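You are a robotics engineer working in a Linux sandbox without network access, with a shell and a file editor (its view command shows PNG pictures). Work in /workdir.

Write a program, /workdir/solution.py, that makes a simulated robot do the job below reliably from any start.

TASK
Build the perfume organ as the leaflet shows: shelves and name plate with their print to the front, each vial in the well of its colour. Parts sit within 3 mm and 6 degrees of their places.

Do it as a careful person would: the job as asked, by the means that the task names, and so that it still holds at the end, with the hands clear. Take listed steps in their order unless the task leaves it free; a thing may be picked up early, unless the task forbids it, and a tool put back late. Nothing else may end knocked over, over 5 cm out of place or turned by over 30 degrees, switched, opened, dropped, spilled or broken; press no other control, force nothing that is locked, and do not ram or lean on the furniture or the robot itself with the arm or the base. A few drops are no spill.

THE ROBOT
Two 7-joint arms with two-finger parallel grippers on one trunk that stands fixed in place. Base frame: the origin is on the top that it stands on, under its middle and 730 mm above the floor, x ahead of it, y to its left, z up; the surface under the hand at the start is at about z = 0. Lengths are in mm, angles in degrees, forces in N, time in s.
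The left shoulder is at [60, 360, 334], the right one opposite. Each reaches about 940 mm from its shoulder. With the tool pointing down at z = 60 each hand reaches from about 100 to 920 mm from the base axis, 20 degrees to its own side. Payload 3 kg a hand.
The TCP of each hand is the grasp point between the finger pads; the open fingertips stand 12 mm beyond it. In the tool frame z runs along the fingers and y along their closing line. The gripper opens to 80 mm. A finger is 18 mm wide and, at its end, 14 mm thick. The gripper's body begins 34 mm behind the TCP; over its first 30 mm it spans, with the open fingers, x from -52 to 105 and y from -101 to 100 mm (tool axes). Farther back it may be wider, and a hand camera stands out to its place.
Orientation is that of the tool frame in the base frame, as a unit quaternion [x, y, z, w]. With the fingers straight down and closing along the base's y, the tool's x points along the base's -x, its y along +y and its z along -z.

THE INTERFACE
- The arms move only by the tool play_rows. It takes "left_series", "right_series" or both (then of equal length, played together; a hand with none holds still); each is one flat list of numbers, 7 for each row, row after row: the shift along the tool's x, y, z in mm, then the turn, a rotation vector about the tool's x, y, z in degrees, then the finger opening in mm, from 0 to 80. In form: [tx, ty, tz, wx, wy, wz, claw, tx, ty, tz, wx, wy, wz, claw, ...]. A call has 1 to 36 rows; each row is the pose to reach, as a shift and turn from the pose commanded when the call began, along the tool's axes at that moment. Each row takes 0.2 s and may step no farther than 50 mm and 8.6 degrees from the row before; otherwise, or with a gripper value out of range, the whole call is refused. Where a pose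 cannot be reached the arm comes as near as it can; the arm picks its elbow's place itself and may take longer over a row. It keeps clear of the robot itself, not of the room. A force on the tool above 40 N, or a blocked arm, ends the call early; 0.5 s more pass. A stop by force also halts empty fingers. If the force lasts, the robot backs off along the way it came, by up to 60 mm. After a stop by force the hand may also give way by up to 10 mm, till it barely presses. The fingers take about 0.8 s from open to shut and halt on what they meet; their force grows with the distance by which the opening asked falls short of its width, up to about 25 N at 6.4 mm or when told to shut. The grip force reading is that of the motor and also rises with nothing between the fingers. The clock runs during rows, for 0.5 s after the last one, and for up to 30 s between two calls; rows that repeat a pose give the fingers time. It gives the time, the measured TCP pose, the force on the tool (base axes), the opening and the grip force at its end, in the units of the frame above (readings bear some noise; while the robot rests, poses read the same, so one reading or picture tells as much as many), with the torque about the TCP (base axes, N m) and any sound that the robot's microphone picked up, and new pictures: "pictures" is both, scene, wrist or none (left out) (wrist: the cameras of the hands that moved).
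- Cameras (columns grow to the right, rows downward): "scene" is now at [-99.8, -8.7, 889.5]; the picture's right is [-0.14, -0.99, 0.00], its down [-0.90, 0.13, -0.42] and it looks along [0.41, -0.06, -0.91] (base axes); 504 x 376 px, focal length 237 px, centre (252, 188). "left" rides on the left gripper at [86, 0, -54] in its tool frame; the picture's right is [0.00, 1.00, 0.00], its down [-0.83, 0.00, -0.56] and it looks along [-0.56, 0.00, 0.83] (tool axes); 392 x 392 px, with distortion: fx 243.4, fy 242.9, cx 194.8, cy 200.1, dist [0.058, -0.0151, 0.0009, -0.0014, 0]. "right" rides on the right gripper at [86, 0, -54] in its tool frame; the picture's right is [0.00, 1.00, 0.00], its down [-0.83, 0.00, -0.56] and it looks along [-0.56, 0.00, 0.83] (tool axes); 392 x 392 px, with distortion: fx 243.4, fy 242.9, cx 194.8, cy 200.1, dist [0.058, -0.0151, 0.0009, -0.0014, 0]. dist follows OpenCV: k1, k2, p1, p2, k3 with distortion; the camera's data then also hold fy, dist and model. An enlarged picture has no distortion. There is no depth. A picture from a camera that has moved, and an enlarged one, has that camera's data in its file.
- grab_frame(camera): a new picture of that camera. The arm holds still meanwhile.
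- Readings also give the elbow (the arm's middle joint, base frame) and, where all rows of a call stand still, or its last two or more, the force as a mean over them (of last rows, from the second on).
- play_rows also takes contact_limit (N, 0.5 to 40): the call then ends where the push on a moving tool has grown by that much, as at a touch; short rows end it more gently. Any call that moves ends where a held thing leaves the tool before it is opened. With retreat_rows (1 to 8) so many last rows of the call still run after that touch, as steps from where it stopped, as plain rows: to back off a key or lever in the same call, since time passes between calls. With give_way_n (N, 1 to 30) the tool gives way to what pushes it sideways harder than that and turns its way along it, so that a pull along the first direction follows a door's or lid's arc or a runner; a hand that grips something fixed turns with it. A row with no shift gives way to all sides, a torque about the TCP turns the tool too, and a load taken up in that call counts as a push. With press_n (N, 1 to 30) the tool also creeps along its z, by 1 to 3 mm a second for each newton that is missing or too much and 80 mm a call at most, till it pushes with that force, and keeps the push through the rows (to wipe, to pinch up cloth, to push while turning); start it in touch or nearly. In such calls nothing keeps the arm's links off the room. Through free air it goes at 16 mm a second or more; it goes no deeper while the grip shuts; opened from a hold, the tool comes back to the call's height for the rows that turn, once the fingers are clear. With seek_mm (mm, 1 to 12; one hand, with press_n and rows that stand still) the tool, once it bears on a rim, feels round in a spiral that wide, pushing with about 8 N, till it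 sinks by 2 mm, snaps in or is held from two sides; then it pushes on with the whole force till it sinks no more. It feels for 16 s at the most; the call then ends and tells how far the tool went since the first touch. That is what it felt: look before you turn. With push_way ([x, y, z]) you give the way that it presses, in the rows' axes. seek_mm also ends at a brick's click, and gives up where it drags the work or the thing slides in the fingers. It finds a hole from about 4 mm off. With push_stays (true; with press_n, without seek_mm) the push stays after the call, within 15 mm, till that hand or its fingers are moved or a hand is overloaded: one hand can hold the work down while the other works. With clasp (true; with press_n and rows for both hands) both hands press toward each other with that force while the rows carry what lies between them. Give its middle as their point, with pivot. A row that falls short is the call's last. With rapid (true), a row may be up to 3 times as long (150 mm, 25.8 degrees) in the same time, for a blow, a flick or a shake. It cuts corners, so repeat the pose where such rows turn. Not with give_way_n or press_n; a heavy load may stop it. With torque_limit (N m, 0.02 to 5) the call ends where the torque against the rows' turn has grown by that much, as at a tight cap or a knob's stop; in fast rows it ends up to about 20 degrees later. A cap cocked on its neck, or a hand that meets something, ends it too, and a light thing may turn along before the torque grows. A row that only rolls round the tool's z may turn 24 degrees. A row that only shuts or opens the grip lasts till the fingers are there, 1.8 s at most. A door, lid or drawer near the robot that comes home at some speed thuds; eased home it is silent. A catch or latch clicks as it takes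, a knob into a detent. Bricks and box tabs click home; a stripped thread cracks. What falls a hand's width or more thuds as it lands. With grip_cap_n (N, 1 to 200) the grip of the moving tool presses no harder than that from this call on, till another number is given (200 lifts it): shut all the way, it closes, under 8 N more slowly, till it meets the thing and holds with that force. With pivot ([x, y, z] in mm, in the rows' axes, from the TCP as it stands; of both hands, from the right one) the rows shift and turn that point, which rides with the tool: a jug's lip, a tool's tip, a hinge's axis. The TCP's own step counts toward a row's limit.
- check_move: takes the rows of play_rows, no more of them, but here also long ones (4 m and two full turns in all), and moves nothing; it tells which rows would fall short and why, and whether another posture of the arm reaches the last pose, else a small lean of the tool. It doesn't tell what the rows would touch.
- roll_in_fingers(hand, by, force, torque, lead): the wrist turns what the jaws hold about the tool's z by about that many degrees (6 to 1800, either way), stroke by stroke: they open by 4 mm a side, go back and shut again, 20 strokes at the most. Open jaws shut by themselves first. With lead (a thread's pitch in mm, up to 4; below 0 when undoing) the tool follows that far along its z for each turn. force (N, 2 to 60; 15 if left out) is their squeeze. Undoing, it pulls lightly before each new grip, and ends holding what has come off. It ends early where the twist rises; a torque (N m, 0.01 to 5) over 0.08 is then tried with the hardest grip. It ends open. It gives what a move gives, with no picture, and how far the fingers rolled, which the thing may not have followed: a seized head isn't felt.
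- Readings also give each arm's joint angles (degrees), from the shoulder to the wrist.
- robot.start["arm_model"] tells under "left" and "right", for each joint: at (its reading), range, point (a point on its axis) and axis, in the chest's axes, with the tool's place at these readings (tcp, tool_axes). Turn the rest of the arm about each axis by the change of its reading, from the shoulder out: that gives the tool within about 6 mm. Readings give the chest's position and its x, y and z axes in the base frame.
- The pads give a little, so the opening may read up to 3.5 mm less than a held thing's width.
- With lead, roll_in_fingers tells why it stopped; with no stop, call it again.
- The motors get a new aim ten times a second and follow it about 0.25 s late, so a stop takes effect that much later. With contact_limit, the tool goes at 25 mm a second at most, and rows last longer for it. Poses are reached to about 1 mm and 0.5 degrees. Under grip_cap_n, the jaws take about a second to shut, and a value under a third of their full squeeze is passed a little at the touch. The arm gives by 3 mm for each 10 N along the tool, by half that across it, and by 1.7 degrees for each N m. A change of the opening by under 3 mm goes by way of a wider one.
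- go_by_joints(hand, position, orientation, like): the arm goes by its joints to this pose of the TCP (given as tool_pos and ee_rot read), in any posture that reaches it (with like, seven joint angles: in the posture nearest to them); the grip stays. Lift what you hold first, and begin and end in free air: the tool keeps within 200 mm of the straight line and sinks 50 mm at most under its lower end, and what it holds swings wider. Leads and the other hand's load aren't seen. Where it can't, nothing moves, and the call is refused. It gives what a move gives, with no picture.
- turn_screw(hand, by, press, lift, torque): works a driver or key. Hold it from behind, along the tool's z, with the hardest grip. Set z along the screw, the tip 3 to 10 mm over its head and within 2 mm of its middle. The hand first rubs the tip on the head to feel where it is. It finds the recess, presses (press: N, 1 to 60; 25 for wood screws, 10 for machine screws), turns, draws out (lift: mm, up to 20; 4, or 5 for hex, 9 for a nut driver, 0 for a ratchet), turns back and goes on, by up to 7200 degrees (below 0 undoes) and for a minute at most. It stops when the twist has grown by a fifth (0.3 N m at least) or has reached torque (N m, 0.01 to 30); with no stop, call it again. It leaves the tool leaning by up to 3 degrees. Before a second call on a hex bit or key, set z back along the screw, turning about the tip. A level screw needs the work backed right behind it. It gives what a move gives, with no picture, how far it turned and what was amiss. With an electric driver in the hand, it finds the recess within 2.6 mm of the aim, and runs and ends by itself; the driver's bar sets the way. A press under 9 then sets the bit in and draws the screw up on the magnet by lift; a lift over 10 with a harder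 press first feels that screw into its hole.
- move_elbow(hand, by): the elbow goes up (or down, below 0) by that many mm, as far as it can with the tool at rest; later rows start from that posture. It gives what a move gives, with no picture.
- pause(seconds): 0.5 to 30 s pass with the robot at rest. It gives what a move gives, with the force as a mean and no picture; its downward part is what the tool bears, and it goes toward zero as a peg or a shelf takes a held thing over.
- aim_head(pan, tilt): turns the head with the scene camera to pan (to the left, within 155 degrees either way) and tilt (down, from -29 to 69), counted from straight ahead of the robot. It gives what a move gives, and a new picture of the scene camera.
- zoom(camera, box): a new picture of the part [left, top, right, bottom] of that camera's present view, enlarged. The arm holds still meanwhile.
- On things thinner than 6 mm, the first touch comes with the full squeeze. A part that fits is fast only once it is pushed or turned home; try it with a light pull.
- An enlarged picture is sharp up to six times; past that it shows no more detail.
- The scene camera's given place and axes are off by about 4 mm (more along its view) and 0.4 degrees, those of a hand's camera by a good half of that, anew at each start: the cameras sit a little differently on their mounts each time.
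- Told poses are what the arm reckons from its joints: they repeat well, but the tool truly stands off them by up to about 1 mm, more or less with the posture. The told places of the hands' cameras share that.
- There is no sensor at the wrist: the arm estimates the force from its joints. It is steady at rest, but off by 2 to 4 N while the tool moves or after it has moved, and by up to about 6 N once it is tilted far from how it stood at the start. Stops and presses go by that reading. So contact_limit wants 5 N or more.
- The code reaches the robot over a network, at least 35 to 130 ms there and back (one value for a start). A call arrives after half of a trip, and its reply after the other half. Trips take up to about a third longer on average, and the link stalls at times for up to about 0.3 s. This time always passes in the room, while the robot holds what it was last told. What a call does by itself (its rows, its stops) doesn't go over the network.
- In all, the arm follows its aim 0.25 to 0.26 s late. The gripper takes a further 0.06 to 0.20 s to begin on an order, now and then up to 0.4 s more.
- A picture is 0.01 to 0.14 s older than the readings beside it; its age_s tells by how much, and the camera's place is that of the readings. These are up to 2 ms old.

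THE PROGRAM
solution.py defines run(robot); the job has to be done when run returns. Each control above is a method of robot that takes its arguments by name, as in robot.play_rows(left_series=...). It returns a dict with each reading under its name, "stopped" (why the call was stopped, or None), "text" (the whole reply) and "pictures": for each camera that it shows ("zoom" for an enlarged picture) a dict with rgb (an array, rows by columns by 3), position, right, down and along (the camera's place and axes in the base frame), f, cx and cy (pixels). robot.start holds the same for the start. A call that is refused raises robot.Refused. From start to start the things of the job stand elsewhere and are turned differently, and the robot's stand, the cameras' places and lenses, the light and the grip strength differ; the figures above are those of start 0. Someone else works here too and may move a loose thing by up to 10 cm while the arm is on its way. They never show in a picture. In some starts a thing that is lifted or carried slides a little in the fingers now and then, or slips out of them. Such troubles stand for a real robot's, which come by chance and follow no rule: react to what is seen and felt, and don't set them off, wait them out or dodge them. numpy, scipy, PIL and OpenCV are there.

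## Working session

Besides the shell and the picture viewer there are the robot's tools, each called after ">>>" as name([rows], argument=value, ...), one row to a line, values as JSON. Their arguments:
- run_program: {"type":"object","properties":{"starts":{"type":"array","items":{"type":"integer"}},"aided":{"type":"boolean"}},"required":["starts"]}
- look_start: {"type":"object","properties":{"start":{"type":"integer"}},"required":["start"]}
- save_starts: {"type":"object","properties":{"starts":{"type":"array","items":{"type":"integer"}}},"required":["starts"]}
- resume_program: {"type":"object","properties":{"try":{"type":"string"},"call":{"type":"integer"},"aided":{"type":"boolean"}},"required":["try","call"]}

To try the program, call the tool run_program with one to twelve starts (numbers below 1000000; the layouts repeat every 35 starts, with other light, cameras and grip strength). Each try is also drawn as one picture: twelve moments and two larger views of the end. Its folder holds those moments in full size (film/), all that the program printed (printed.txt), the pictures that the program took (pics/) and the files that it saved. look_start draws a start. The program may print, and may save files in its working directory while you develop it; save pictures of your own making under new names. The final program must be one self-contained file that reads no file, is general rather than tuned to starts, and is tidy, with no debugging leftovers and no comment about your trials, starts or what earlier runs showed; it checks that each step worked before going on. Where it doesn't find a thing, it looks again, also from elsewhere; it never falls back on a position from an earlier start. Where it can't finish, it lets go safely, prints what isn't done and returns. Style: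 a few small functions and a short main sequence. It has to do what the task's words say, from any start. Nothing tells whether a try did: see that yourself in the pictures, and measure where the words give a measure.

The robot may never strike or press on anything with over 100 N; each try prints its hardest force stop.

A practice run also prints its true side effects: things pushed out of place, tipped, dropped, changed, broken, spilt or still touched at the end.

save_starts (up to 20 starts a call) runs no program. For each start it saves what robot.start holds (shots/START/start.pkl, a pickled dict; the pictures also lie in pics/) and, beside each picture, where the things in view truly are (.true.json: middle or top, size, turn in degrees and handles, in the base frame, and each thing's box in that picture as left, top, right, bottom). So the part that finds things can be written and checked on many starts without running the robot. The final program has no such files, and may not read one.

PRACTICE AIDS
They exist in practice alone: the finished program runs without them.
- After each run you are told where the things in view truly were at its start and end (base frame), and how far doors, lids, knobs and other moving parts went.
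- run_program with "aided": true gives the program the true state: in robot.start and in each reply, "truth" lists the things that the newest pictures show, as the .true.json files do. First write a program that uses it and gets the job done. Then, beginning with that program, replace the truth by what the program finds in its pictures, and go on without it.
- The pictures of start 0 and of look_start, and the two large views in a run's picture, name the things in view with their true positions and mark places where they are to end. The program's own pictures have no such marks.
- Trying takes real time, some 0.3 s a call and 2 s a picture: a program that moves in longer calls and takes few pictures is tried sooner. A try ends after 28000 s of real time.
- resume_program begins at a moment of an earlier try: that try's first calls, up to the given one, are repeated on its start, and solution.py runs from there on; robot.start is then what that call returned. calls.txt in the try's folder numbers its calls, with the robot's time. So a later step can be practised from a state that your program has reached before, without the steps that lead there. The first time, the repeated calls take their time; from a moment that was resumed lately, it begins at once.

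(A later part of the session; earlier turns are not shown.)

```bash
cd /workdir; ls; ls dev; ls runs | tail -20; wc -l src/*.py; cat dev/sum.sh
```

```text
dev
pics
runs
shots
solution.py
src
start0
a.txt
b.txt
base.py
build.py
cache_10.pkl
cache_12.pkl
cache_14.pkl
cache_15.pkl
cache_19.pkl
cache_3.pkl
cache_4.pkl
cache_5.pkl
cache_6.pkl
cache_8.pkl
e1.py
e2.py
e3.py
e30.py
e31.py
e32.py
e33.py
e34.py
e35.py
e36.py
e37.py
e38.py
e39.py
e40.py
e41.py
e42.py
e43.py
e44.py
e45.py
e46.py
e47.py
e48.py
e49.py
ed.py
fake.py
feas.py
feas2.py
feas3.py
kin.py
lib.py
log.py
m.png
m2.png
m_aid.py
m_cal.py
m_drag.py
m_drop.py
m_pl.py
m_probe.py
many.sh
mont.py
rect.py
refine.py
sheet.py
src_v1
src_v2
src_v3
src_v4
st0.py
stress.py
sum.sh
surveyed.pkl
syn.py
t1.py
t10.py
t11.py
t12.py
t13.py
t14.py
t15.py
t16.py
t17.py
t18.py
t19.py
t2.py
t20.py
t21.py
t22.py
t23.py
t24.py
t25.py
t26.py
t27.py
t3.py
t30.py
t31.py
t32.py
t33.py
t34.py
t35.py
t36.py
t37.py
t38.py
t39.py
t4.py
t40.py
t41.py
t42.py
t43.py
t44.py
t45.py
t46.py
t47.py
t48.py
t49.py
t5.py
t50.py
t51.py
t6.py
t7.py
t8.py
t9.py
x.py
036_start15
036_start17
036_start18
036_start19
036_start4
036_start5
036_start6
036_start8
037_start0
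037_start2
038_start1
038_start12
038_start13
038_start16
038_start18
038_start2
038_start3
038_start9
039_start12
039_start3
  161 src/a_geometry.py
   79 src/b_kit.py
  149 src/c_fit.py
  124 src/d_search.py
  185 src/e_arm.py
  167 src/f_parts.py
  505 src/g_bench.py
 1370 total
# short summary of a run's log
grep -v "END" /workdir/runs/$1/log.txt | awk '/install|TROUBLE|survey|NOTE/ {print} /fit [0-9]+/ {for(i=1;i<=NF;i++) if($i=="d"&&$(i-1)<0.6) print} /stopped|thud|click/ && !/touch/ {print} /contact_limit.: 5/ {n++; if(n==4) print "   pecks", $0} /put /{n=0}' | cut -c1-${2:-170}
```

```bash
cd /workdir; cat src/g_bench.py
```

```text
# ---------------------------------------------------------------- getting about

LIFT, HOVER = 30, 70
MEETINGS = [shift(440, 0, 325) @ turn(*spin) for spin in Rotation.create_group("O").as_rotvec(degrees=True)]
DETOURS = np.r_[[[[0, 0], [0, 0]], [[90, 0], [0, 0]], [[120, 0], [90, 0]]],
                np.random.default_rng(0).uniform(-1, 1, (20, 2, 2)) * [[130], [60]]]
TABLE = Shape(boxes=[(-100, 740, -500, 480, -50, 0)]), np.eye(4)
FIXTURES = [(Shape(boxes=[(735, 800, -900, 900, 0, 900)]), np.eye(4)),  # the wall
            (Shape(boxes=[(0, 200, -260, 260, -100, 260)]), shift(x=528) @ turn(y=29)),  # the leaflet
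            (Shape(boxes=[(-150, 72, -30, 30, 80, 125)], rods=[(-10, 0, 55, 0, 400)]
                   + [(60, y, radius, z, 420) for y in (-360, 360) for radius, z in ((66, 0), (95, 150))]), np.eye(4))]  # the robot's mast and shoulders


def best(rated, count):
    return sorted(rated, key=rated.get, reverse=True)[:count]


class Room:
    """Where the parts are, and the arms' ways between them. One arm works while the other waits aside."""

    def __init__(self, robot):
        self.parts = make_kit()
        self.base = self.parts[0]
        self.arms = [Arm(robot, name) for name in ("left", "right")]
        self.busy, self.waiting = None, []

    @property
    def holder(self):
        return next((arm for arm in self.arms if arm.load), None)

    @property
    def built(self):
        return [part for part in self.parts if part.done]

    def solids(self, *but):
        return [p.solid for p in self.parts if p.pose is not None and p not in but] + self.waiting

    def is_clear(self, arm, poses, load, fixtures, gap=12):
        """Whether the hand and its load stay that far off everything else at all these poses."""
        others = self.solids(load and load.part) + fixtures + [TABLE]
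        moving = [(hand_shape(arm.opening), np.eye(4))] + ([(load.part.shape, load.hold)] if load else [])
        return all(clearance(shape, tool @ hold, others, gap) >= gap for tool in poses for shape, hold in moving)

    def way_to(self, arm, goal, load=None, lead=(), tail=(), detours=DETOURS[:1]):
        """The lowest clear way up, over and down to the goal, between a lead and a tail; None if there is none.
        A detour tells how far it slants on the way up and on the way down."""
        start = [arm.aim, *lead][-1]
        for detour in detours:
            refusals = 0
            for height in min(start[2, 3], goal[2, 3]) + np.arange(0, 251, 25):
                a, b = (shift(*slant, max(0, height - p[2, 3])) @ p for p, slant in zip((start, goal), detour))
                up, down = straight(start, a), straight(b, goal)
                for laps in (0, -1, 1) if refusals < 3 and self.is_clear(arm, [a], load, []) else ():
                    cruise = arm.chain.arc(a, b, laps)
                    way = [*lead, *up, *cruise, *down, goal, *tail]
                    if arm.chain.ease_along(way, arm.joints) < 2 - 2 * detour[1].any():
                        continue
                    slants = (straight(start, a, 8) + straight(b, goal, 8)) if detour.any() or self.waiting else []
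                    if not (self.is_clear(arm, cruise, load, FIXTURES) and self.is_clear(arm, slants, load, FIXTURES, 2)):
                        break
                    if arm.reaches(way):
                        return way
                    refusals += 1
        return None

    def travel(self, arm, goal):
        way = self.way_to(arm, goal, arm.load, detours=DETOURS)
        if not way:
            raise Trouble(f"the {arm.name} arm finds no way")
        arm.follow(way)

    def call_up(self, arm):
        if self.busy and arm is not self.busy:
            self.travel(self.busy, self.busy.rest)
            self.waiting = []
        self.busy = arm

    def join_in(self, arm):
        """Lets the arm work while the busy one holds still where it is."""
        self.busy, self.waiting = arm, [self.busy.solid]

    def rate(self, part, pose, options=None):
        """Those options (arm, grip) that suit the part at that pose, and how well."""
        others, rated, gaps = self.solids(part) + FIXTURES + [TABLE], {}, {}
        for arm, grip in itertools.product(self.arms, part.grips) if options is None else options:
            tool = grip.upon(pose)
            if grip not in gaps:
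                gaps[grip] = clearance(hand_shape(grip.opening), tool, others, 8)
            crowding = max([280, 230] - norm((carry(tool, np.array([WRIST, LENS])) - arm.shoulder * [1, -1, 1])[:, :2]))
            if gaps[grip] > 1.5 and crowding < 85 and (ease := arm.chain.ease_at(tool)) > 4:
                strain = max(crowding, 0) / 6 + max(norm((carry(tool, WRIST) - arm.shoulder)[:2]) - 720, 0) / 12
                rated[arm, grip] = min(ease, 16) + gaps[grip] - grip.cost - strain + 3 * (arm is self.busy)
        return rated

    def choose(self, part, here, target):
        """The best of the options rated here that also takes the part to the target, or None. Those that fail
        are marked down."""
        there = self.rate(part, target, here)
        for arm, grip in best({option: min(here[option], there[option]) for option in there}, 4):
            self.call_up(arm)
            lead, tool = [], grip.upon(part.pose)
            if not arm.load:
                arm.opening = grip.opening
                lead = self.way_to(arm, tool @ shift(z=-45), tail=[tool, shift(z=LIFT) @ tool])
            if lead is not None and self.way_to(arm, shift(z=HOVER) @ target @ grip.pose, Load(part, grip), lead,
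                                                [target @ grip.pose], DETOURS[:3]):
                return arm, grip
            here[arm, grip] -= 15 if lead is not None else 100
        return None


# ---------------------------------------------------------------- looking

TILES = [rectangle(x, y, 0, 160, 250) for x in (180, 480) for y in (-250, 250)]


class Lookout(Room):
    def __init__(self, robot):
        super().__init__(robot)
        self.head = Camera(robot, "scene", robot.aim_head(pan=0, tilt=63)["pictures"]["scene"])
        self.plan = None

    def move_organ(self, pose):
        """Takes note that the base is at that pose, with all that has been put on it."""
        self.base.pose = level(pose)
        for part in self.parts:
            if part.placed_with:
                part.pose = self.base.pose @ part.place

    def look_down(self):
        self.call_up(None)
        self.plan = Plan([self.head.enlarge(self.head.whole.pose, tile, 0) for tile in TILES])
        return self.plan

    def plans(self):
        """The table as the head sees it and then, if the hands are empty, as each of them does from its side."""
        yield self.look_down()
        for arm in () if self.holder else self.arms:
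            self.call_up(arm)
            self.travel(arm, shift(430, arm.shoulder[1], 330) @ downward(90 * arm.outward))
            yield Plan([arm.look(tile) for tile in TILES])

    def survey(self):
        """Looks for the organ and the loose parts, from elsewhere too while one of them is in doubt."""
        loose = [] if self.holder else [part for part in self.parts[1:] if part.pose is None or not part.placed_with]
        merits, found = dict.fromkeys(sorted(loose, key=lambda p: -len(p.rests_on) - len(p.shape.rods)), 0), False
        for plan in self.plans():
            found = found or self.find_organ(plan)
            for part in list(merits):
                doubt = spread((3, 3, 1.5), (part.roll, part.roll / 3 + 1, 2))
                merit, pose = plan.locate(part.shape, part.rests, doubt, self.solids(*merits) + FIXTURES, part.pose)
                if merit > merits[part]:
                    merits[part], part.pose = merit, pose
                    part.placed_with = part.placed_with if part.placed_with and part.seated else None
                if merit > SURE:
                    del merits[part]
            if found and not merits:
                break
        if self.base.pose is None:
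            raise Trouble("the base is not to be seen")

    def find_organ(self, plan):
        """Finds the base with what is built on it; of these parts, the topmost are in doubt unless they show."""
        built = self.built
        merit, pose = plan.locate(joined(built), self.base.rests, spread((3, 3, 1), (0.3, 0.3, 1.5)), FIXTURES, self.base.pose)
        if not merit:
            return False
        self.move_organ(pose)
        for part in () if self.holder else built[1:]:
            if not any(part in other.rests_on for other in built):
                part.done = plan.judge(part.shape, part.pose, spread(3, 1), self.solids(part))[0] > 0
        return True

    def face_labels(self):
        """The vials come packed with their labels facing the same way as the sides."""
        for part in self.parts:
            if "vial" in part.name and part.pose is not None and self.parts[1].pose is not None:
                part.pose = part.pose @ turn(z=heading(self.parts[1].pose) - heading(part.pose))

    def refit(self, part, views, doubt, arm, guess=None):
        return fit(part.shape, part.pose if guess is None else guess, views, doubt, self.solids(part) + [arm.solid])

    def inspect(self, arm, part, tool, guesses):
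        """The pose of the part, as seen from two places above the tool's pose. It is near one of the guesses, the
        first most likely; it is taken to be upside down only where that fits clearly better."""
        self.call_up(arm)
        views = []
        for post in [shift(z=85) @ tool @ shift(x, y) for x, y in ((0, -35), (0, 35), (0, 0), (35, 0))] + [tool @ shift(z=-45)]:
            if len(views) < 2 and (way := self.way_to(arm, post)):
                arm.follow(way)
                views.append(arm.look(part.corners))
        views = views or [arm.look(part.corners)]
        doubt = spread(5, (part.roll / 2 + 1, part.roll / 5 + 2, 3))
        fits = [self.refit(part, views, doubt, arm, guess) for guess in guesses]
        pose, share = fits[np.argmax([share - 0.1 * (k > 0) - 0.2 * (p[2, 2] < -0.5) for k, (p, share) in enumerate(fits)])]
        if share < 0.7:
            pose, share = self.refit(part, views, doubt, arm, pose)
        if share < 0.45:
            part.pose = part.pose if part is self.base else None
            raise Trouble(f"the {part.name} is not where it was")
        twins = [pose @ turn(z=180)] if part.lookalikes else []
        return max([pose, *twins], key=lambda p: hue_match(part.shape, p, views, self.solids(part)))

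    def sight_seat(self, arm, part, doubt):
        """Looks at the organ, and closely at what the part is to rest on."""
        unders, built = part.rests_on, self.built
        view = arm.look(np.vstack([under.corners for under in unders]))
        pose, share = fit(joined(built), self.base.pose, [view], spread((doubt, doubt, 1), (0.25, 0.25, doubt / 3)),
                          self.solids(*built) + [arm.solid])
        if share < 0.45:
            raise Trouble("the organ is not where it was")
        self.move_organ(pose)
        for under in unders:
            if under is not self.base:
                under.pose, _ = self.refit(under, [view], spread(0.7, (0.3, 0.3, 0.4)), arm)

    def sight_load(self, arm):
        """Looks how the load lies in the hand. That it has slid along the fingers, or even turned between them,
        is believed only where it fits clearly better."""
        part, grip, axes = arm.load.part, arm.load.grip, np.kron(np.eye(2), arm.load.hold[:3, :3])
        view = arm.look(part.corners)
        doubts = spread(0.4, 0.3), spread((0.5, 0.3, 5), (0.3, 0.7, 0.3)), spread((4, 0.3, 5), (0.3, 5, 0.3))
        fits = [self.refit(part, [view], axes.T @ doubt @ axes, arm, arm.pose @ arm.load.hold) for doubt in doubts]
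        part.pose, share = fits[np.argmax(np.subtract([share for _, share in fits], (0, 0.03, 0.2)))]
        if share > 0.45:
            arm.load.grip = replace(grip, pose=inv(part.pose) @ arm.pose)
        return share > 0.45


# ---------------------------------------------------------------- building

class Bench(Lookout):
    def get_ready(self):
        for arm in self.arms:
            self.travel(arm, arm.rest)
            arm.calibrate()
        self.survey()
        self.face_labels()

    def free_slide(self, wanted):
        """The greater part of that shift that the base can make over bare table."""
        rim = carry(self.base.pose, loop(rectangle(0, 0, 0, 118, 95), 8.0)[:, :3])
        for share in np.linspace(20 / norm(wanted), 1, 30):
            points = rim + share * wanted
            if not self.plan.bare(points[self.base.shape.distance(carry(inv(self.base.pose), points)) > 12]):
                break
        return share * wanted

    def make_room(self):
        """Pushes the base to where the hands have room on all its sides."""
        base, pose = self.base, self.base.pose
        wanted = 340 - 40 * pose[1, 0] - pose[0, 3]
        if abs(wanted) < 45 or self.holder:
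            return
        self.look_down()
        slide = max((self.free_slide(wanted * np.array([1, slope, 0])) for slope in (0, -0.15, 0.15)), key=lambda s: abs(s[0]))
        behind = {grip: aside for grip in base.grips for at in [(pose @ grip.pose - pose)[:3, 3]]
                  if at @ slide < 0 and (aside := abs(np.cross(at, unit(slide))[2])) < 75}
        rated = self.rate(base, pose, itertools.product(self.arms, behind))
        for stroke, widest in ((slide, 45), (min(45, norm(slide)) * unit(slide), 75)) if norm(slide) > 30 else ():
            options = {(arm, grip): rating - behind[grip] / 5 for (arm, grip), rating in rated.items() if behind[grip] < widest}
            if choice := self.choose(base, options, shift(*stroke) @ pose):
                self.push(*choice, stroke)
                self.survey()
                return self.make_room() if norm((base.pose - pose)[:3, 3]) > 20 else None

    def push(self, arm, grip, slide):
        self.move_organ(self.inspect(arm, self.base, self.base.pose @ grip.pose, [self.base.pose]))
        self.travel(arm, self.base.pose @ grip.pose @ shift(z=-45))
        if not arm.glide(self.base.pose @ grip.pose, 3, contact_limit=7):
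            arm.glide(shift(*slide + [0, 0, 2]) @ arm.aim, 5, contact_limit=25)
            arm.glide(shift(*-3 * unit(slide)) @ arm.aim @ shift(z=-20), 4)

    def bare_spots(self, part):
        """Poses in which the part can stand on the bare table, or with its middle on a bare tray; the central ones first."""
        half = np.ptp(part.shape.corners, axis=0)[:2] / 2 + 7
        grounds = {z: np.array([[x, y, 0] for x in np.arange(-a, a, 4) for y in np.arange(-b, b, 4)])
                   for z, (a, b) in ((0, half), (TRAY_TOP, np.minimum(half, 60)))}
        for x, y in sorted(itertools.product(range(150, 520, 24), range(-400, 401, 50)), key=lambda p: np.hypot(p[0] - 350, p[1])):
            for z, yaw in itertools.product(grounds, range(0, 360, 45)):
                pose = shift(x, y, z) @ turn(z=yaw)
                if self.plan.bare(carry(pose, grounds[z]), z) and clearance(part.shape, pose, self.solids(part) + FIXTURES) > 18:
                    yield pose

    def ways_home(self, part):
        return self.rate(part, part.goal, [(arm, grip) for arm in self.arms for grip in part.grips if grip.homing])

    def halts(self, part, here):
        """Bare spots to which an option rated here can take the part and from which another takes it home."""
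        home, rated = self.ways_home(part), []
        first, second = best(here, 6), best(home, 6)
        for spot in self.bare_spots(part) if first and second else ():
            good = [other for worth, other in rated if worth > 9]
            if len(good) < 12 and all(norm(between(spot, other)) > 45 for other in good) \
                    and (there := self.rate(part, spot, first)) and (onward := self.rate(part, spot, second)):
                rated.append((min(max(min(onward[o], home[o]) for o in onward), max(there.values()) + 10), spot))
        return [(spot, here) for _, spot in sorted(rated, key=lambda r: -round(r[0] / 2))[:12]]

    def meetings(self, part, here):
        """Poses in the air, each with an option rated here that holds the part out there for the other hand to take.
        The giving hand points across and ahead, and the taking hand not much the other way."""
        home, rated = self.ways_home(part), {}
        poses = [meeting @ shift(*-part.shape.middle) for meeting in MEETINGS]
        for k, pose in enumerate(poses):
            gives, takes = (self.rate(part, pose, [(arm, grip) for arm, grip in best(options, 16)
                                                   if (pose @ grip.pose)[:2, 2] @ [0.5, -0.87 * arm.outward] > least])
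                            for options, least in ((here, 0.6), (home, -0.4)))
            for give in gives:
                free = [takes[take] for take in takes if take[0] is not give[0] and clearance(*give[1].hand, [take[1].hand]) > 6]
                if free:
                    rated[k, give] = min(here[give], gives[give]) + max(free)
        return [(poses[k], {give: 0}) for k, give in best(rated, 12)]

    def route(self, part):
        """An arm and a grip for the part, and where it changes grips if that one cannot bring it home."""
        holder, failed = self.holder, [arm for arm, _ in part.attempts]
        here = {(holder, holder.load.grip): 0} if holder else self.rate(part, part.pose)
        here = {o: rating - 8 * part.attempts.count(o) for o, rating in here.items() if failed.count(o[0]) < 2} or here
        direct = {o: rating for o, rating in here.items() if o[1].homing and not (holder and holder.load.tries > 1)}
        if choice := self.choose(part, direct, part.goal):
            return *choice, None
        self.look_down()
        for stops in (self.halts, self.meetings):
            for spot, options in stops(part, here):
                if choice := self.choose(part, options, spot):
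                    return *choice, spot
        raise Trouble(f"no hand can bring the {part.name} to its place")

    def pick(self, arm, part, grip):
        self.travel(arm, grip.upon(part.pose) @ shift(z=-45))
        pose, share = self.refit(part, [arm.look(part.corners)], spread((1, 1, 0.3), 0.3), arm)
        if share < 0.45:
            raise Trouble(f"the {part.name} is not where it was")
        part.pose = pose
        tool = grip.upon(part.pose)
        why = arm.glide(tool @ shift(z=-14), 10) or arm.glide(tool, 2.5, contact_limit=7)
        if why and norm((arm.pose - tool)[:3, 3]) > 3:
            raise Trouble(why)
        arm.grip(0.0)
        if abs(arm.gap - grip.width) > 3.8:
            arm.grip(grip.opening)
            raise Trouble(f"the fingers missed the {part.name}")
        giver, part.attempts = self.holder, ()
        arm.load = Load(part, replace(grip, pose=inv(grip.stance(part.pose)) @ arm.pose, righting=0),
                        giver.load.origin if giver else part.pose)
        if giver:
            self.join_in(giver)
            self.release(giver, 90)
            self.call_up(arm)
        arm.follow(straight(arm.aim, shift(z=LIFT) @ arm.aim, 5) + [shift(z=LIFT) @ arm.aim])
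        if not arm.holds:
            raise Trouble(f"the {part.name} has slipped")

    def fetch(self, part):
        """Gets the part into a hand, after a close look. Returns that arm and the spot where it changes grips."""
        for _ in range(3):
            arm, grip, spot = self.route(part)
            if arm.load:
                return arm, spot
            part.attempts += ((arm, grip),)
            guess = part.pose
            part.pose = self.inspect(arm, part, grip.upon(guess), [guess] + [guess @ move for move in part.lookalikes])
            here = self.rate(part, part.pose, [(arm, grip)])
            if norm(between(guess, part.pose)) < 25 and self.choose(part, here, part.goal if spot is None else spot):
                self.pick(arm, part, grip)
                return arm, spot
        raise Trouble(f"the {part.name} cannot be got into a good grip")

    def release(self, arm, back=30):
        load, arm.load = arm.load, None
        arm.grip(load.grip.opening)
        arm.glide(arm.aim @ shift(z=-back), 6)

    def set_down(self, arm, spot):
        self.travel(arm, shift(z=HOVER) @ spot @ arm.load.grip.pose)
        self.sight_load(arm)
        arm.follow(straight(arm.aim, shift(z=20) @ spot @ arm.load.grip.pose, 10, 3))
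        arm.glide(shift(z=-6) @ spot @ arm.load.grip.pose, 2, contact_limit=5)
        self.release(arm)

    def hand_over(self, giver, meeting):
        """Holds the load out to the other hand, which takes it by a grip that can bring it home."""
        part, taker = giver.load.part, next(arm for arm in self.arms if arm is not giver)
        options = [(arm, grip) for arm, grip in self.ways_home(part) if arm is taker]
        self.travel(giver, meeting @ giver.load.grip.pose)
        self.sight_load(giver)
        self.join_in(taker)
        for _, grip in best(self.rate(part, part.pose, options), 4):
            taker.opening = grip.opening
            if self.way_to(taker, grip.upon(part.pose) @ shift(z=-45), tail=[grip.upon(part.pose)]):
                return self.pick(taker, part, grip)
        raise Trouble(f"the {part.name} cannot be handed over")

    def sink(self, arm, tool, above):
        """Lowers the hand to the tool's pose; where its load meets a rim, it tries a little to the side."""
        for k in range(10):
            aside = shift(*0.5 * np.sqrt(k) * np.array([np.cos(2.4 * k), np.sin(2.4 * k)]))
            if why := arm.glide(shift(z=above) @ aside @ tool, 3, contact_limit=10):
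                raise Trouble(why)
            arm.glide(shift(z=-1.5) @ aside @ tool, 1.0, contact_limit=5)
            if not arm.holds:
                raise Trouble(f"the {arm.load.part.name} has slipped")
            if (arm.pose - tool)[2, 3] < above / 5:
                return aside
        raise Trouble(f"the {arm.load.part.name} does not go in")

    def line_up(self, arm):
        """Brings the load to just above its place, looking at both on the way."""
        load, part = arm.load, arm.load.part
        self.travel(arm, part.above(HOVER) @ load.grip.pose)
        for doubt in (4, 1):
            self.sight_seat(arm, part, doubt)
            if not self.sight_load(arm) or clearance(hand_shape(arm.gap), part.goal @ load.grip.pose, self.solids(part)) < -0.5:
                raise Trouble(f"the {part.name} lies badly in the hand")
            if doubt > 1:
                arm.follow(straight(arm.aim, part.above(part.depth + 14) @ load.grip.pose, 5, 2), contact_limit=10)

    def put(self, arm):
        arm.load.tries += 1
        self.line_up(arm)
        part, grip = arm.load.part, arm.load.grip
        if grip.corner is None:
            self.sink(arm, part.goal @ grip.pose, part.depth + 3)
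        else:
            def corner_at(x, z, tilt):
                return shift(z=z) @ part.goal @ grip.corner @ shift(x) @ turn(y=tilt) @ inv(grip.corner) @ grip.pose
            aside = self.sink(arm, corner_at(-2.5, part.depth - 4, 3), 7)
            arm.glide(aside @ corner_at(0.8, part.depth - 4, 3), 1.5)
            arm.glide(aside @ corner_at(0.8, part.depth - 4, 0), 1.5)
            arm.glide(aside @ corner_at(0.3, -1.5, 0), 1.0, contact_limit=5)
        part.placed_with = arm, grip
        self.release(arm)

    def bring(self, part):
        """Takes the part to its place, by way of a bare spot or the other hand if need be."""
        for _ in range(3):
            arm, spot = self.fetch(part)
            if spot is None:
                return self.put(arm)
            self.set_down(arm, spot) if spot[2, 3] <= TRAY_TOP else self.hand_over(arm, spot)
        raise Trouble(f"the {part.name} cannot be got into a good grip")

    def verify(self, part):
        """Looks whether the part sits in its place; before it is taken for loose, the organ is looked at again."""
        arm, grip = part.placed_with
        part.pose = self.inspect(arm, part, part.goal @ grip.pose, [part.seat, shift(z=part.depth) @ part.goal])
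        if not part.seated:
            part.placed_with = None
            self.sight_seat(arm, part, 4)
        if not part.seated:
            raise Trouble(f"the {part.name} does not sit right")
        part.done, part.placed_with = True, (arm, grip)

    def install(self, part):
        """Sees to it that the part sits in its place. Tells whether it had to be moved."""
        if part.pose is None:
            raise Trouble(f"the {part.name} is not to be seen")
        if moved := not part.placed_with:
            self.make_room()
            self.bring(part)
        self.verify(part)
        return moved

    def take_stock(self):
        """Feels whether the load is still in the hand, and looks where everything is."""
        if arm := self.holder:
            arm.grip(0.0)
            if arm.gap < 2:
                arm.load.part.pose, arm.load = None, None
        self.survey()

    def build(self):
        """Looks over the table and installs what is missing. Tells whether there was nothing left to move."""
        self.take_stock() if self.plan else self.get_ready()
        return not any([self.install(part) for part in self.parts if not part.done])

    def clear_away(self):
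        """Sets down what a hand still holds, and takes the hands out of the way."""
        if arm := self.holder:
            part, here = arm.load.part, {(arm, arm.load.grip): 0}
            spots = itertools.chain(self.bare_spots(part), [arm.load.origin])
            if (spot := next((spot for spot in spots if self.choose(part, here, spot)), None)) is not None:
                self.set_down(arm, spot)
        self.call_up(None)


def attempt(robot, work):
    """What the work returns; None, with a word on why, if it went wrong."""
    try:
        return work()
    except (Trouble, robot.Refused) as why:
        print(why)
        return None


def run(robot):
    bench, progress = Bench(robot), []
    while not attempt(robot, bench.build):
        progress.append(len(bench.built))
        if progress.count(progress[-1]) > 5 or len(progress) > 30:
            break
    attempt(robot, bench.clear_away)
    print("not done:", [part.name for part in bench.parts if not part.done])
```

```bash
cd /workdir; cat src/a_geometry.py src/b_kit.py src/c_fit.py
```

```text
"""Builds the perfume organ in the order of its leaflet.

Every part is a small solid model. It is found in the head camera's pictures by colour and outline, fitted
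to the edges in a hand camera's pictures, carried to its place, and looked at again once it is let go.
Poses are 4 x 4 matrices; lengths are in mm and angles in degrees.
"""
import itertools
from dataclasses import dataclass, replace
from functools import cached_property, lru_cache

import cv2
import numpy as np
from scipy.ndimage import gaussian_filter1d, maximum_filter1d
from scipy.spatial import cKDTree
from scipy.spatial.transform import Rotation


# ---------------------------------------------------------------- poses

def shift(x=0.0, y=0.0, z=0.0):
    pose = np.eye(4)
    pose[:3, 3] = x, y, z
    return pose


def turn(x=0.0, y=0.0, z=0.0):
    pose = np.eye(4)
    pose[:3, :3] = Rotation.from_rotvec([x, y, z], degrees=True).as_matrix()
    return pose


def step(six):
    return shift(*six[:3]) @ turn(*six[3:])


def inv(pose):
    return np.linalg.inv(pose)


def between(a, b):
    """The shift and rotation vector that lead from pose a to pose b, in a's axes."""
    d = inv(a) @ b
    return np.r_[d[:3, 3], Rotation.from_matrix(d[:3, :3]).as_rotvec(degrees=True)]


def carry(pose, points):
    return points @ pose[:3, :3].T + pose[:3, 3]


def norm(v):
    return np.linalg.norm(v, axis=-1)


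def unit(v):
    return v / np.maximum(norm(v), 1e-9)[..., None]


def heading(pose):
    return np.degrees(np.arctan2(pose[1, 0], pose[0, 0]))


def wrap(angle):
    return (angle + 180) % 360 - 180


def downward(yaw):
    """The tool pointing down, its camera on the side that yaw tells."""
    return turn(z=yaw) @ turn(x=180)


def straight(a, b, pitch=30.0, twist=7.0):
    """The poses on the straight way from a to b, a left out."""
    six = between(a, b)
    n = int(max(norm(six[:3]) / pitch, norm(six[3:]) / twist) + 0.999)
    return [a @ step(six * k / n) for k in range(1, n + 1)]


# ---------------------------------------------------------------- solids

def line(a, b, pitch=3.0):
    """Edge samples along a line: rows of point and direction."""
    a, b = np.array(a, float), np.array(b, float)
    n = max(2, int(norm(b - a) / pitch))
    share = (np.arange(n)[:, None] + 0.75) / (n + 0.5)
    return np.hstack([a + share * (b - a), np.tile(unit(b - a), (n, 1))])


def loop(corners, pitch=3.0):
    return np.vstack([line(a, b, pitch) for a, b in zip(corners, np.roll(corners, -1, 0))])


def rectangle(x, y, z, half_x, half_y):
    return np.array([[x + i * half_x, y + j * half_y, z] for i, j in ((-1, -1), (1, -1), (1, 1), (-1, 1))])


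def prism(corners, along, pitch=3.0):
    corners = np.array(corners, float)
    return np.vstack([loop(corners, pitch), loop(corners + along, pitch)]
                     + [line(c, c + along, pitch) for c in corners])


def circle(x, y, z, radius, n=24):
    a = np.arange(n) * 2 * np.pi / n
    c, s, o = np.cos(a), np.sin(a), np.zeros(n)
    return np.c_[x + radius * c, y + radius * s, z + o, -s, c, o]


class Shape:
    """Boxes (x0, x1, y0, y1, z0, z1) and upright rods (x, y, radius, z0, z1), with the edges that show on
    them and spots (point, normal, colour) that tell their colours."""

    def __init__(self, boxes=(), rods=(), edges=(), spots=()):
        self.boxes = np.array(boxes, float).reshape(-1, 3, 2)
        self.rods = np.array(rods, float).reshape(-1, 5)
        self.edges = np.vstack([np.zeros((0, 6)), *edges])
        self.spots = np.vstack([np.zeros((0, 9)), *spots])
        around = [[[x - r, x + r], [y - r, y + r], [z0, z1]] for x, y, r, z0, z1 in self.rods]
        self.blocks = np.vstack([self.boxes, np.reshape(around, (-1, 3, 2))])
        self.corners = np.array([c for b in self.blocks for c in itertools.product(*b)])
        self.middle = (self.corners.min(0) + self.corners.max(0)) / 2

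    @cached_property
    def wire(self):
        """Points along the edges of the solid's boxes and round its rods."""
        cages = [prism(rectangle(*b[:2].mean(1), b[2, 0], *np.ptp(b[:2], axis=1) / 2), (0, 0, np.ptp(b[2])), 6.0)
                 for b in self.boxes]
        rings = [circle(x, y, z, r, 16) for x, y, r, z0, z1 in self.rods for z in np.linspace(z0, z1, 4)]
        return np.vstack(cages + rings)[:, :3]

    def distance(self, points):
        """How far points lie outside the solid; below zero inside."""
        x, y, z = np.moveaxis(points, -1, 0)
        d = np.full(x.shape, np.inf)
        for (x0, x1), (y0, y1), (z0, z1) in self.boxes:
            d = np.minimum(d, np.max([x0 - x, x - x1, y0 - y, y - y1, z0 - z, z - z1], 0))
        for x0, y0, r, z0, z1 in self.rods:
            d = np.minimum(d, np.max([np.hypot(x - x0, y - y0) - r, z0 - z, z - z1], 0))
        return d

    def outline(self, eye):
        """The edges, with the flanks of the rods as they show from the eye."""
        flanks = []
        for x, y, r, z0, z1 in self.rods:
            way = np.arctan2(eye[1] - y, eye[0] - x)
            half = np.arccos(min(1.0, r / np.hypot(eye[0] - x, eye[1] - y)))
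            for a in (way - half, way + half):
                foot = x + r * np.cos(a), y + r * np.sin(a)
                flanks.append(line((*foot, z0 + 1), (*foot, z1 - 1), 2.0))
        return np.vstack([self.edges, *flanks])


def clearance(shape, pose, solids, enough=30.0):
    """The least gap between a solid and the other solids (shape, pose)."""
    least, box = enough, carry(pose, shape.corners)
    for other, place in solids:
        other_box = carry(place, other.corners)
        if max(*(box.min(0) - other_box.max(0)), *(other_box.min(0) - box.max(0))) < least:
            seen_from_other = inv(place) @ pose
            least = min(least, other.distance(carry(seen_from_other, shape.wire)).min(),
                        shape.distance(carry(inv(seen_from_other), other.wire)).min())
    return least


# ---------------------------------------------------------------- the kit
# A part's frame: the origin under its middle, x to the right as seen from the front, y to the back, z up.

BASE_TOP, SLOT_FLOOR, SIDE_X, SIDE_Y, PLATE_Y, PLATE_FLOOR = 16.0, 6.0, 95.0, 16.0, -72.0, 7.0
STEP_Y, STEP_Z, PEG = (44.0, 0.0, -44.0), (82.0, 54.0, 26.0), 14.0
SHELF_TOP, WELL_X, WELL_FLOOR = 16.0, (-56.0, 0.0, 56.0), 6.0
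VIAL_TOP, PLATE_TOP, TRAY_TOP = 68.0, 34.0, 12.0
LEAFLET = {"cream": ("yellow", "orange", "green"), "rose": ("pink", "purple", "white"),
           "teal": ("black", "red", "blue")}
COLOURS = {  # CIE Lab of a face that looks up, where the table is a grey of 170
    "table": (70, 0, 0), "tray": (59, 4, 15),
    "wood": (55, 6, 24), "walnut": (36, 4, 5), "slot": (14, 1, 1), "gold": (69, 2, 42), "enamel": (18, -4, 5),
    "cream": (82, -1, 11), "rose": (65, 19, 2), "teal": (39, -12, 2), "glass": (20, 9, 9),
    "yellow": (76, -2, 62), "orange": (55, 30, 47), "green": (57, -37, 30), "pink": (55, 42, -4), "white": (87, -1, 0),
    "purple": (38, 30, -36), "black": (22, 1, -1), "red": (46, 44, 25), "blue": (40, 11, -42)}
UP, DOWN, FRONT, BACK = (0, 0, 1), (0, 0, -1), (0, -1, 0), (0, 1, 0)


def patch(colour, normal, xs, ys, zs):
    return np.array([[*point, *normal, *COLOURS[colour]] for point in itertools.product(xs, ys, zs)])


def belt(colour, radius, zs):
    return np.vstack([patch(colour, (x / radius, y / radius, 0), [x], [y], zs) for x, y in circle(0, 0, 0, radius, 8)[:, :2]])


def upright(x, y, z, half_x, half_z):
    return rectangle(x, z, y, half_x, half_z)[:, [0, 2, 1]]


def base_shape():
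    slots = [rectangle(x, SIDE_Y, BASE_TOP, 4.5, 66.45) for x in (-SIDE_X, SIDE_X)]
    slots.append(rectangle(0, PLATE_Y, BASE_TOP, 70.45, 3.45))
    return Shape(boxes=[(-115, 115, -92, 92, 0, BASE_TOP)],
                 edges=[prism(rectangle(0, 0, 0, 114.9, 91.9), (0, 0, BASE_TOP), 5.0), *map(loop, slots)],
                 spots=[patch("walnut", UP, (0, -108, -55, 55, 108), (0, -85, 85), [BASE_TOP]),
                        patch("slot", UP, (-SIDE_X, SIDE_X), (-40, 16, 72), [BASE_TOP]),
                        patch("slot", UP, (-60, -20, 20, 60), [PLATE_Y], [BASE_TOP])])


def side_shape():
    steps = list(zip(STEP_Y, STEP_Z))
    profile = [(-4, -66, 0), (-4, 66, 0)] + [(-4, y + d, z) for y, z in steps for d in (22, -22)]
    return Shape(boxes=[(-4, 4, y - 22, 66, 0, z) for y, z in steps],
                 rods=[(0, y, 3.5, z, z + PEG - 2.5) for y, z in steps], edges=[prism(profile, (8, 0, 0), 2.5)],
                 spots=[patch("wood", UP, [0], (y - 14, y + 14), [z]) for y, z in steps]
                 + [patch("wood", (x / 4, 0, 0), [x], [y], (15, z - 5)) for y, z in steps for x in (-4, 4)])


def shelf_shape(colour):
    rims = [circle(x, 0, SHELF_TOP, 14.3) for x in WELL_X]
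    rims += [circle(x, 0, z, 4.25, 12) for x in (-SIDE_X, SIDE_X) for z in (0.5, SHELF_TOP)]
    prints = [loop(upright(x, -21, 7.85, 22.1, 5.1), 4.0) for x in WELL_X]
    wells = list(zip(WELL_X, LEAFLET[colour]))
    return Shape(boxes=[(-108, 108, -21, 21, 0.5, SHELF_TOP)],
                 edges=[prism(rectangle(0, 0, 0.5, 108, 21), (0, 0, SHELF_TOP - 0.5), 4.0), *rims, *prints],
                 spots=[patch(colour, UP, (28, -28, -80, 80, -103, 103), (-14, 14), [SHELF_TOP]),
                        patch(colour, DOWN, (0, -56, 56, -80, 80), (0, -14, 14), [0.5]), patch(colour, BACK, WELL_X, [21], [8])]
                 + [patch(hue, FRONT, [x], [-21], [8]) for x, hue in wells]
                 + [patch(hue, UP, [x], [0], [SHELF_TOP - 5]) for x, hue in wells])


def vial_shape(colour):
    rings = ((1.2, 13.35), (9, 13.7), (43, 13.7), (52.2, 10.55), (67, 10.55), (VIAL_TOP, 9.5))
    return Shape(rods=[(0, 0, 13.7, 1, 44), (0, 0, 10.55, 52.2, 67)], edges=[circle(0, 0, z, r, 32) for z, r in rings],
                 spots=[patch(colour, UP, (-4.5, 4.5), (-4.5, 4.5), [VIAL_TOP]), belt(colour, 10.55, [60]),
                        belt(colour, 13.7, [36]), belt("glass", 13.0, [46.5])])


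def plate_shape():
    ends = [line((x, -2, PLATE_TOP), (x, 2, PLATE_TOP), 0.6) for x in (-69.8, 69.8)]
    xs = (0, -64, -43, -21, 21, 43, 64)
    return Shape(boxes=[(-70, 70, -3, 3, 0, PLATE_TOP)],
                 edges=[prism(rectangle(0, 0, 0, 69.8, 2.85), (0, 0, PLATE_TOP), 2.0), *ends,
                        loop(upright(0, -3, 22, 68.3, 10.7))],
                 spots=[patch("gold", UP, xs, [0], [PLATE_TOP]), patch("gold", BACK, xs, [3], [22]),
                        patch("enamel", FRONT, xs, [-3], (15, 28.5))])


# ---------------------------------------------------------------- fitting a solid to the edges in pictures

def sample(image, pixels):
    at = (pixels - 0.5).astype(np.float32).reshape(len(pixels), -1, 2)
    return cv2.remap(image, at, None, cv2.INTER_LINEAR, borderMode=cv2.BORDER_REPLICATE).reshape(*pixels.shape[:-1], -1)


class View:
    """A picture without distortion and the pose of its camera (x right, y down, z along)."""

    def __init__(self, picture):
        self.rgb = picture["rgb"].astype(np.float32)
        self.f, self.centre = picture["f"], np.array([picture["cx"], picture["cy"]])
        self.size = np.array(self.rgb.shape[1::-1])
        self.pose = shift(*picture["position"])
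        self.pose[:3, :3] = Rotation.from_matrix(np.array([picture[k] for k in ("right", "down", "along")]).T).as_matrix()

    @property
    def eye(self):
        return self.pose[:3, 3]

    def pixels(self, points):
        p = (points - self.eye) @ self.pose[:3, :3]
        return self.f * p[..., :2] / np.maximum(p[..., 2:], 1.0) + self.centre

    def shows(self, pixels, margin=3):
        return ((pixels > margin) & (pixels < self.size - margin)).all(-1)


class Camera:
    def __init__(self, robot, name, picture):
        self.robot, self.name, self.whole = robot, name, View(picture)

    def enlarge(self, pose, points, margin=14):
        """A new picture of the part of the view that holds the points, the camera being at about that pose."""
        self.whole.pose, size = pose, self.whole.size
        pixels = np.clip(self.whole.pixels(points), 0, size)
        half = size * np.clip(((np.ptp(pixels, axis=0) / 2 + margin) / size).max(), 1 / 12, 0.5)
        middle = np.clip((pixels.min(0) + pixels.max(0)) / 2, half, size - half)
        reply = self.robot.zoom(camera=self.name, box=[float(v) for v in (*(middle - half), *(middle + half))])
        return View(reply["pictures"]["zoom"])


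def spread(shifts, turns):
    """The covariance of a pose whose shifts and turns are in doubt by that much."""
    return np.diag(np.r_[np.ones(3) * shifts, np.ones(3) * turns] ** 2)


def in_sight(points, eye, solids):
    """Which points no solid (shape, pose) hides from the eye."""
    rays = points[:, None] + unit(eye - points)[:, None] * np.r_[1.2, 2.5:20:2.5, 20:220:4.0][:, None]
    seen = np.ones(len(points), bool)
    for shape, pose in solids:
        local = carry(inv(pose), rays)
        near = ((local > shape.corners.min(0)) & (local < shape.corners.max(0))).all(-1)
        near &= norm(rays - points[:, None]) < norm(eye - points)[:, None] - 25
        seen[np.nonzero(near)[0][shape.distance(local[near]) < -0.05]] = False
    return seen


def telling_edges(shape, pose, view, solids):
    """The solid's edge samples that show in the view on their own: their places on it, pixels and directions."""
    outline = shape.outline(carry(inv(pose), view.eye))
    points = carry(pose, outline[:, :3])
    keep = view.shows(view.pixels(points))
    keep[keep] = in_sight(points[keep], view.eye, [(shape, pose), *solids])
    outline, points = outline[keep], points[keep]
    at = view.pixels(points)
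    along = unit(view.pixels(points + 0.1 * outline[:, 3:] @ pose[:3, :3].T) - at)
    pitch = 2.7 * view.f / norm(points - view.eye)
    pairs = cKDTree(at).query_pairs(3.5 + pitch.max(initial=0), output_type="ndarray")
    i, j = np.vstack([pairs, pairs[:, ::-1]]).T
    lengthwise, across = (np.abs(((at[j] - at[i]) * way).sum(1)) for way in (along[i], along[i, ::-1] * [1, -1]))
    abreast = (lengthwise < pitch[i]) & (np.abs((along[i] * along[j]).sum(1)) > 0.98) & (norm(points[j] - points[i]) > 4)
    keep = points[:, 2] > min(TRAY_TOP + 0.5, carry(pose, shape.corners)[:, 2].max() - 3)
    keep[i[abreast & (across > 0.8) & (across < 3.5)]] = False
    return outline[keep, :3], at[keep], along[keep]


class Scan:
    """The contrast across each edge sample of a solid, and how the samples move with its pose."""

    def __init__(self, shape, pose, view, solids, reach_mm):
        self.local, self.at, along = telling_edges(shape, pose, view, solids)
        self.view, self.across = view, along[:, ::-1] * [1, -1]
        self.scale = view.f / norm(carry(pose, shape.middle) - view.eye)
        self.reach = int(np.clip(reach_mm * self.scale, 5, 90))
        about = shift(*shape.middle)
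        self.slopes = np.array([self.moved(pose @ about @ step(1e-2 * e) @ inv(about)) for e in np.eye(6)]).T * 1e2
        if len(self.at):
            offsets = np.arange(-self.reach, self.reach + 1)[:, None, None] * self.across[:, None, None]
            strip = sample(view.rgb, self.at[:, None, None] + offsets + np.arange(-2, 3)[:, None] * along[:, None, None])
            self.change = norm(gaussian_filter1d(strip.mean(2), 1.0, axis=1, order=1))
            self.contrast = self.change / (self.change + 1.5 + 0.03 * gaussian_filter1d(strip.mean((2, 3)), 2.0, axis=1))

    def moved(self, pose):
        return ((self.view.pixels(carry(pose, self.local)) - self.at) * self.across).sum(1)

    def agreement(self, sixes, blur):
        """The summed contrast under the samples for each of many small steps of the pose."""
        spread = gaussian_filter1d(maximum_filter1d(self.contrast, 2 * int(blur) + 1, axis=1), max(blur, 0.5), axis=1)
        index = np.clip(np.rint(sixes @ self.slopes.T).astype(int) + self.reach, 0, 2 * self.reach)
        return spread[np.arange(len(spread)), index].sum(1)

    def nearest_edges(self):
        """Offset (px) and contrast of the best edge close to each sample."""
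        c, rows = self.change, np.arange(len(self.change))
        peak = (c[:, 1:-1] >= c[:, :-2]) & (c[:, 1:-1] > c[:, 2:])
        offsets = np.arange(1 - self.reach, self.reach)
        k = np.argmax(peak * self.contrast[:, 1:-1] / (1 + (offsets / 3.0) ** 2), 1) + 1
        a, b, d = c[rows, k - 1], c[rows, k], c[rows, k + 1]
        return k - self.reach + 0.5 * (a - d) / np.minimum(a - 2 * b + d, -1e-6), self.contrast[rows, k] * peak[rows, k - 1]


def fit(shape, guess, views, doubt, solids=()):
    """The pose near the guess at which the solid's edges lie on those in the views, and the share of them that do.
    doubt is the covariance of the guess, in the solid's axes about its middle."""
    about = shift(*shape.middle)
    rng = np.random.default_rng(0)
    sigma = np.sqrt(np.diag(doubt))
    reach = 2.5 * (sigma[:3].max() + np.radians(sigma[3:].max()) * norm(shape.corners - shape.middle).max())
    scans = [s for s in (Scan(shape, guess, v, solids, reach) for v in views) if len(s.at)]
    if sum(len(s.at) for s in scans) < 12:
        return guess, 0.0
    trust = np.linalg.inv(doubt)
    six, cloud = np.zeros(6), doubt * 1.5
    for _ in range(7):
        sixes = np.vstack([six, rng.multivariate_normal(six, cloud, 1500)])
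        blurs = [0.25 * np.sqrt(np.mean((s.slopes @ cloud * s.slopes).sum(1))) for s in scans]
        score = sum(s.agreement(sixes, b) for s, b in zip(scans, blurs)) - 0.5 * (sixes @ trust * sixes).sum(1)
        best = sixes[np.argsort(-score)[:40]]
        six, cloud = best[:10].mean(0), np.cov(best.T) + cloud * 0.02
    for tolerance in (2.5, 1.5, 1.0):
        pose = guess @ about @ step(six) @ inv(about)
        scans = [s for s in (Scan(shape, pose, v, solids, 0) for v in views) if len(s.at)]
        if not scans:
            return guess, 0.0
        slopes = np.vstack([s.slopes for s in scans])
        offsets, contrast = np.hstack([s.nearest_edges() for s in scans])
        change = np.zeros(6)
        for _ in range(8):
            miss = offsets - slopes @ change
            weight = contrast ** 2 / (1 + (miss / tolerance) ** 2) ** 2
            change = np.linalg.solve(slopes.T * weight @ slopes + trust, slopes.T * weight @ offsets - trust @ six)
        six = six + change
    close = np.abs(miss) < 1.0 + 0.25 * np.mean([s.scale for s in scans])
    return guess @ about @ step(six) @ inv(about), float(np.mean(close & (contrast > 0.3)))
```

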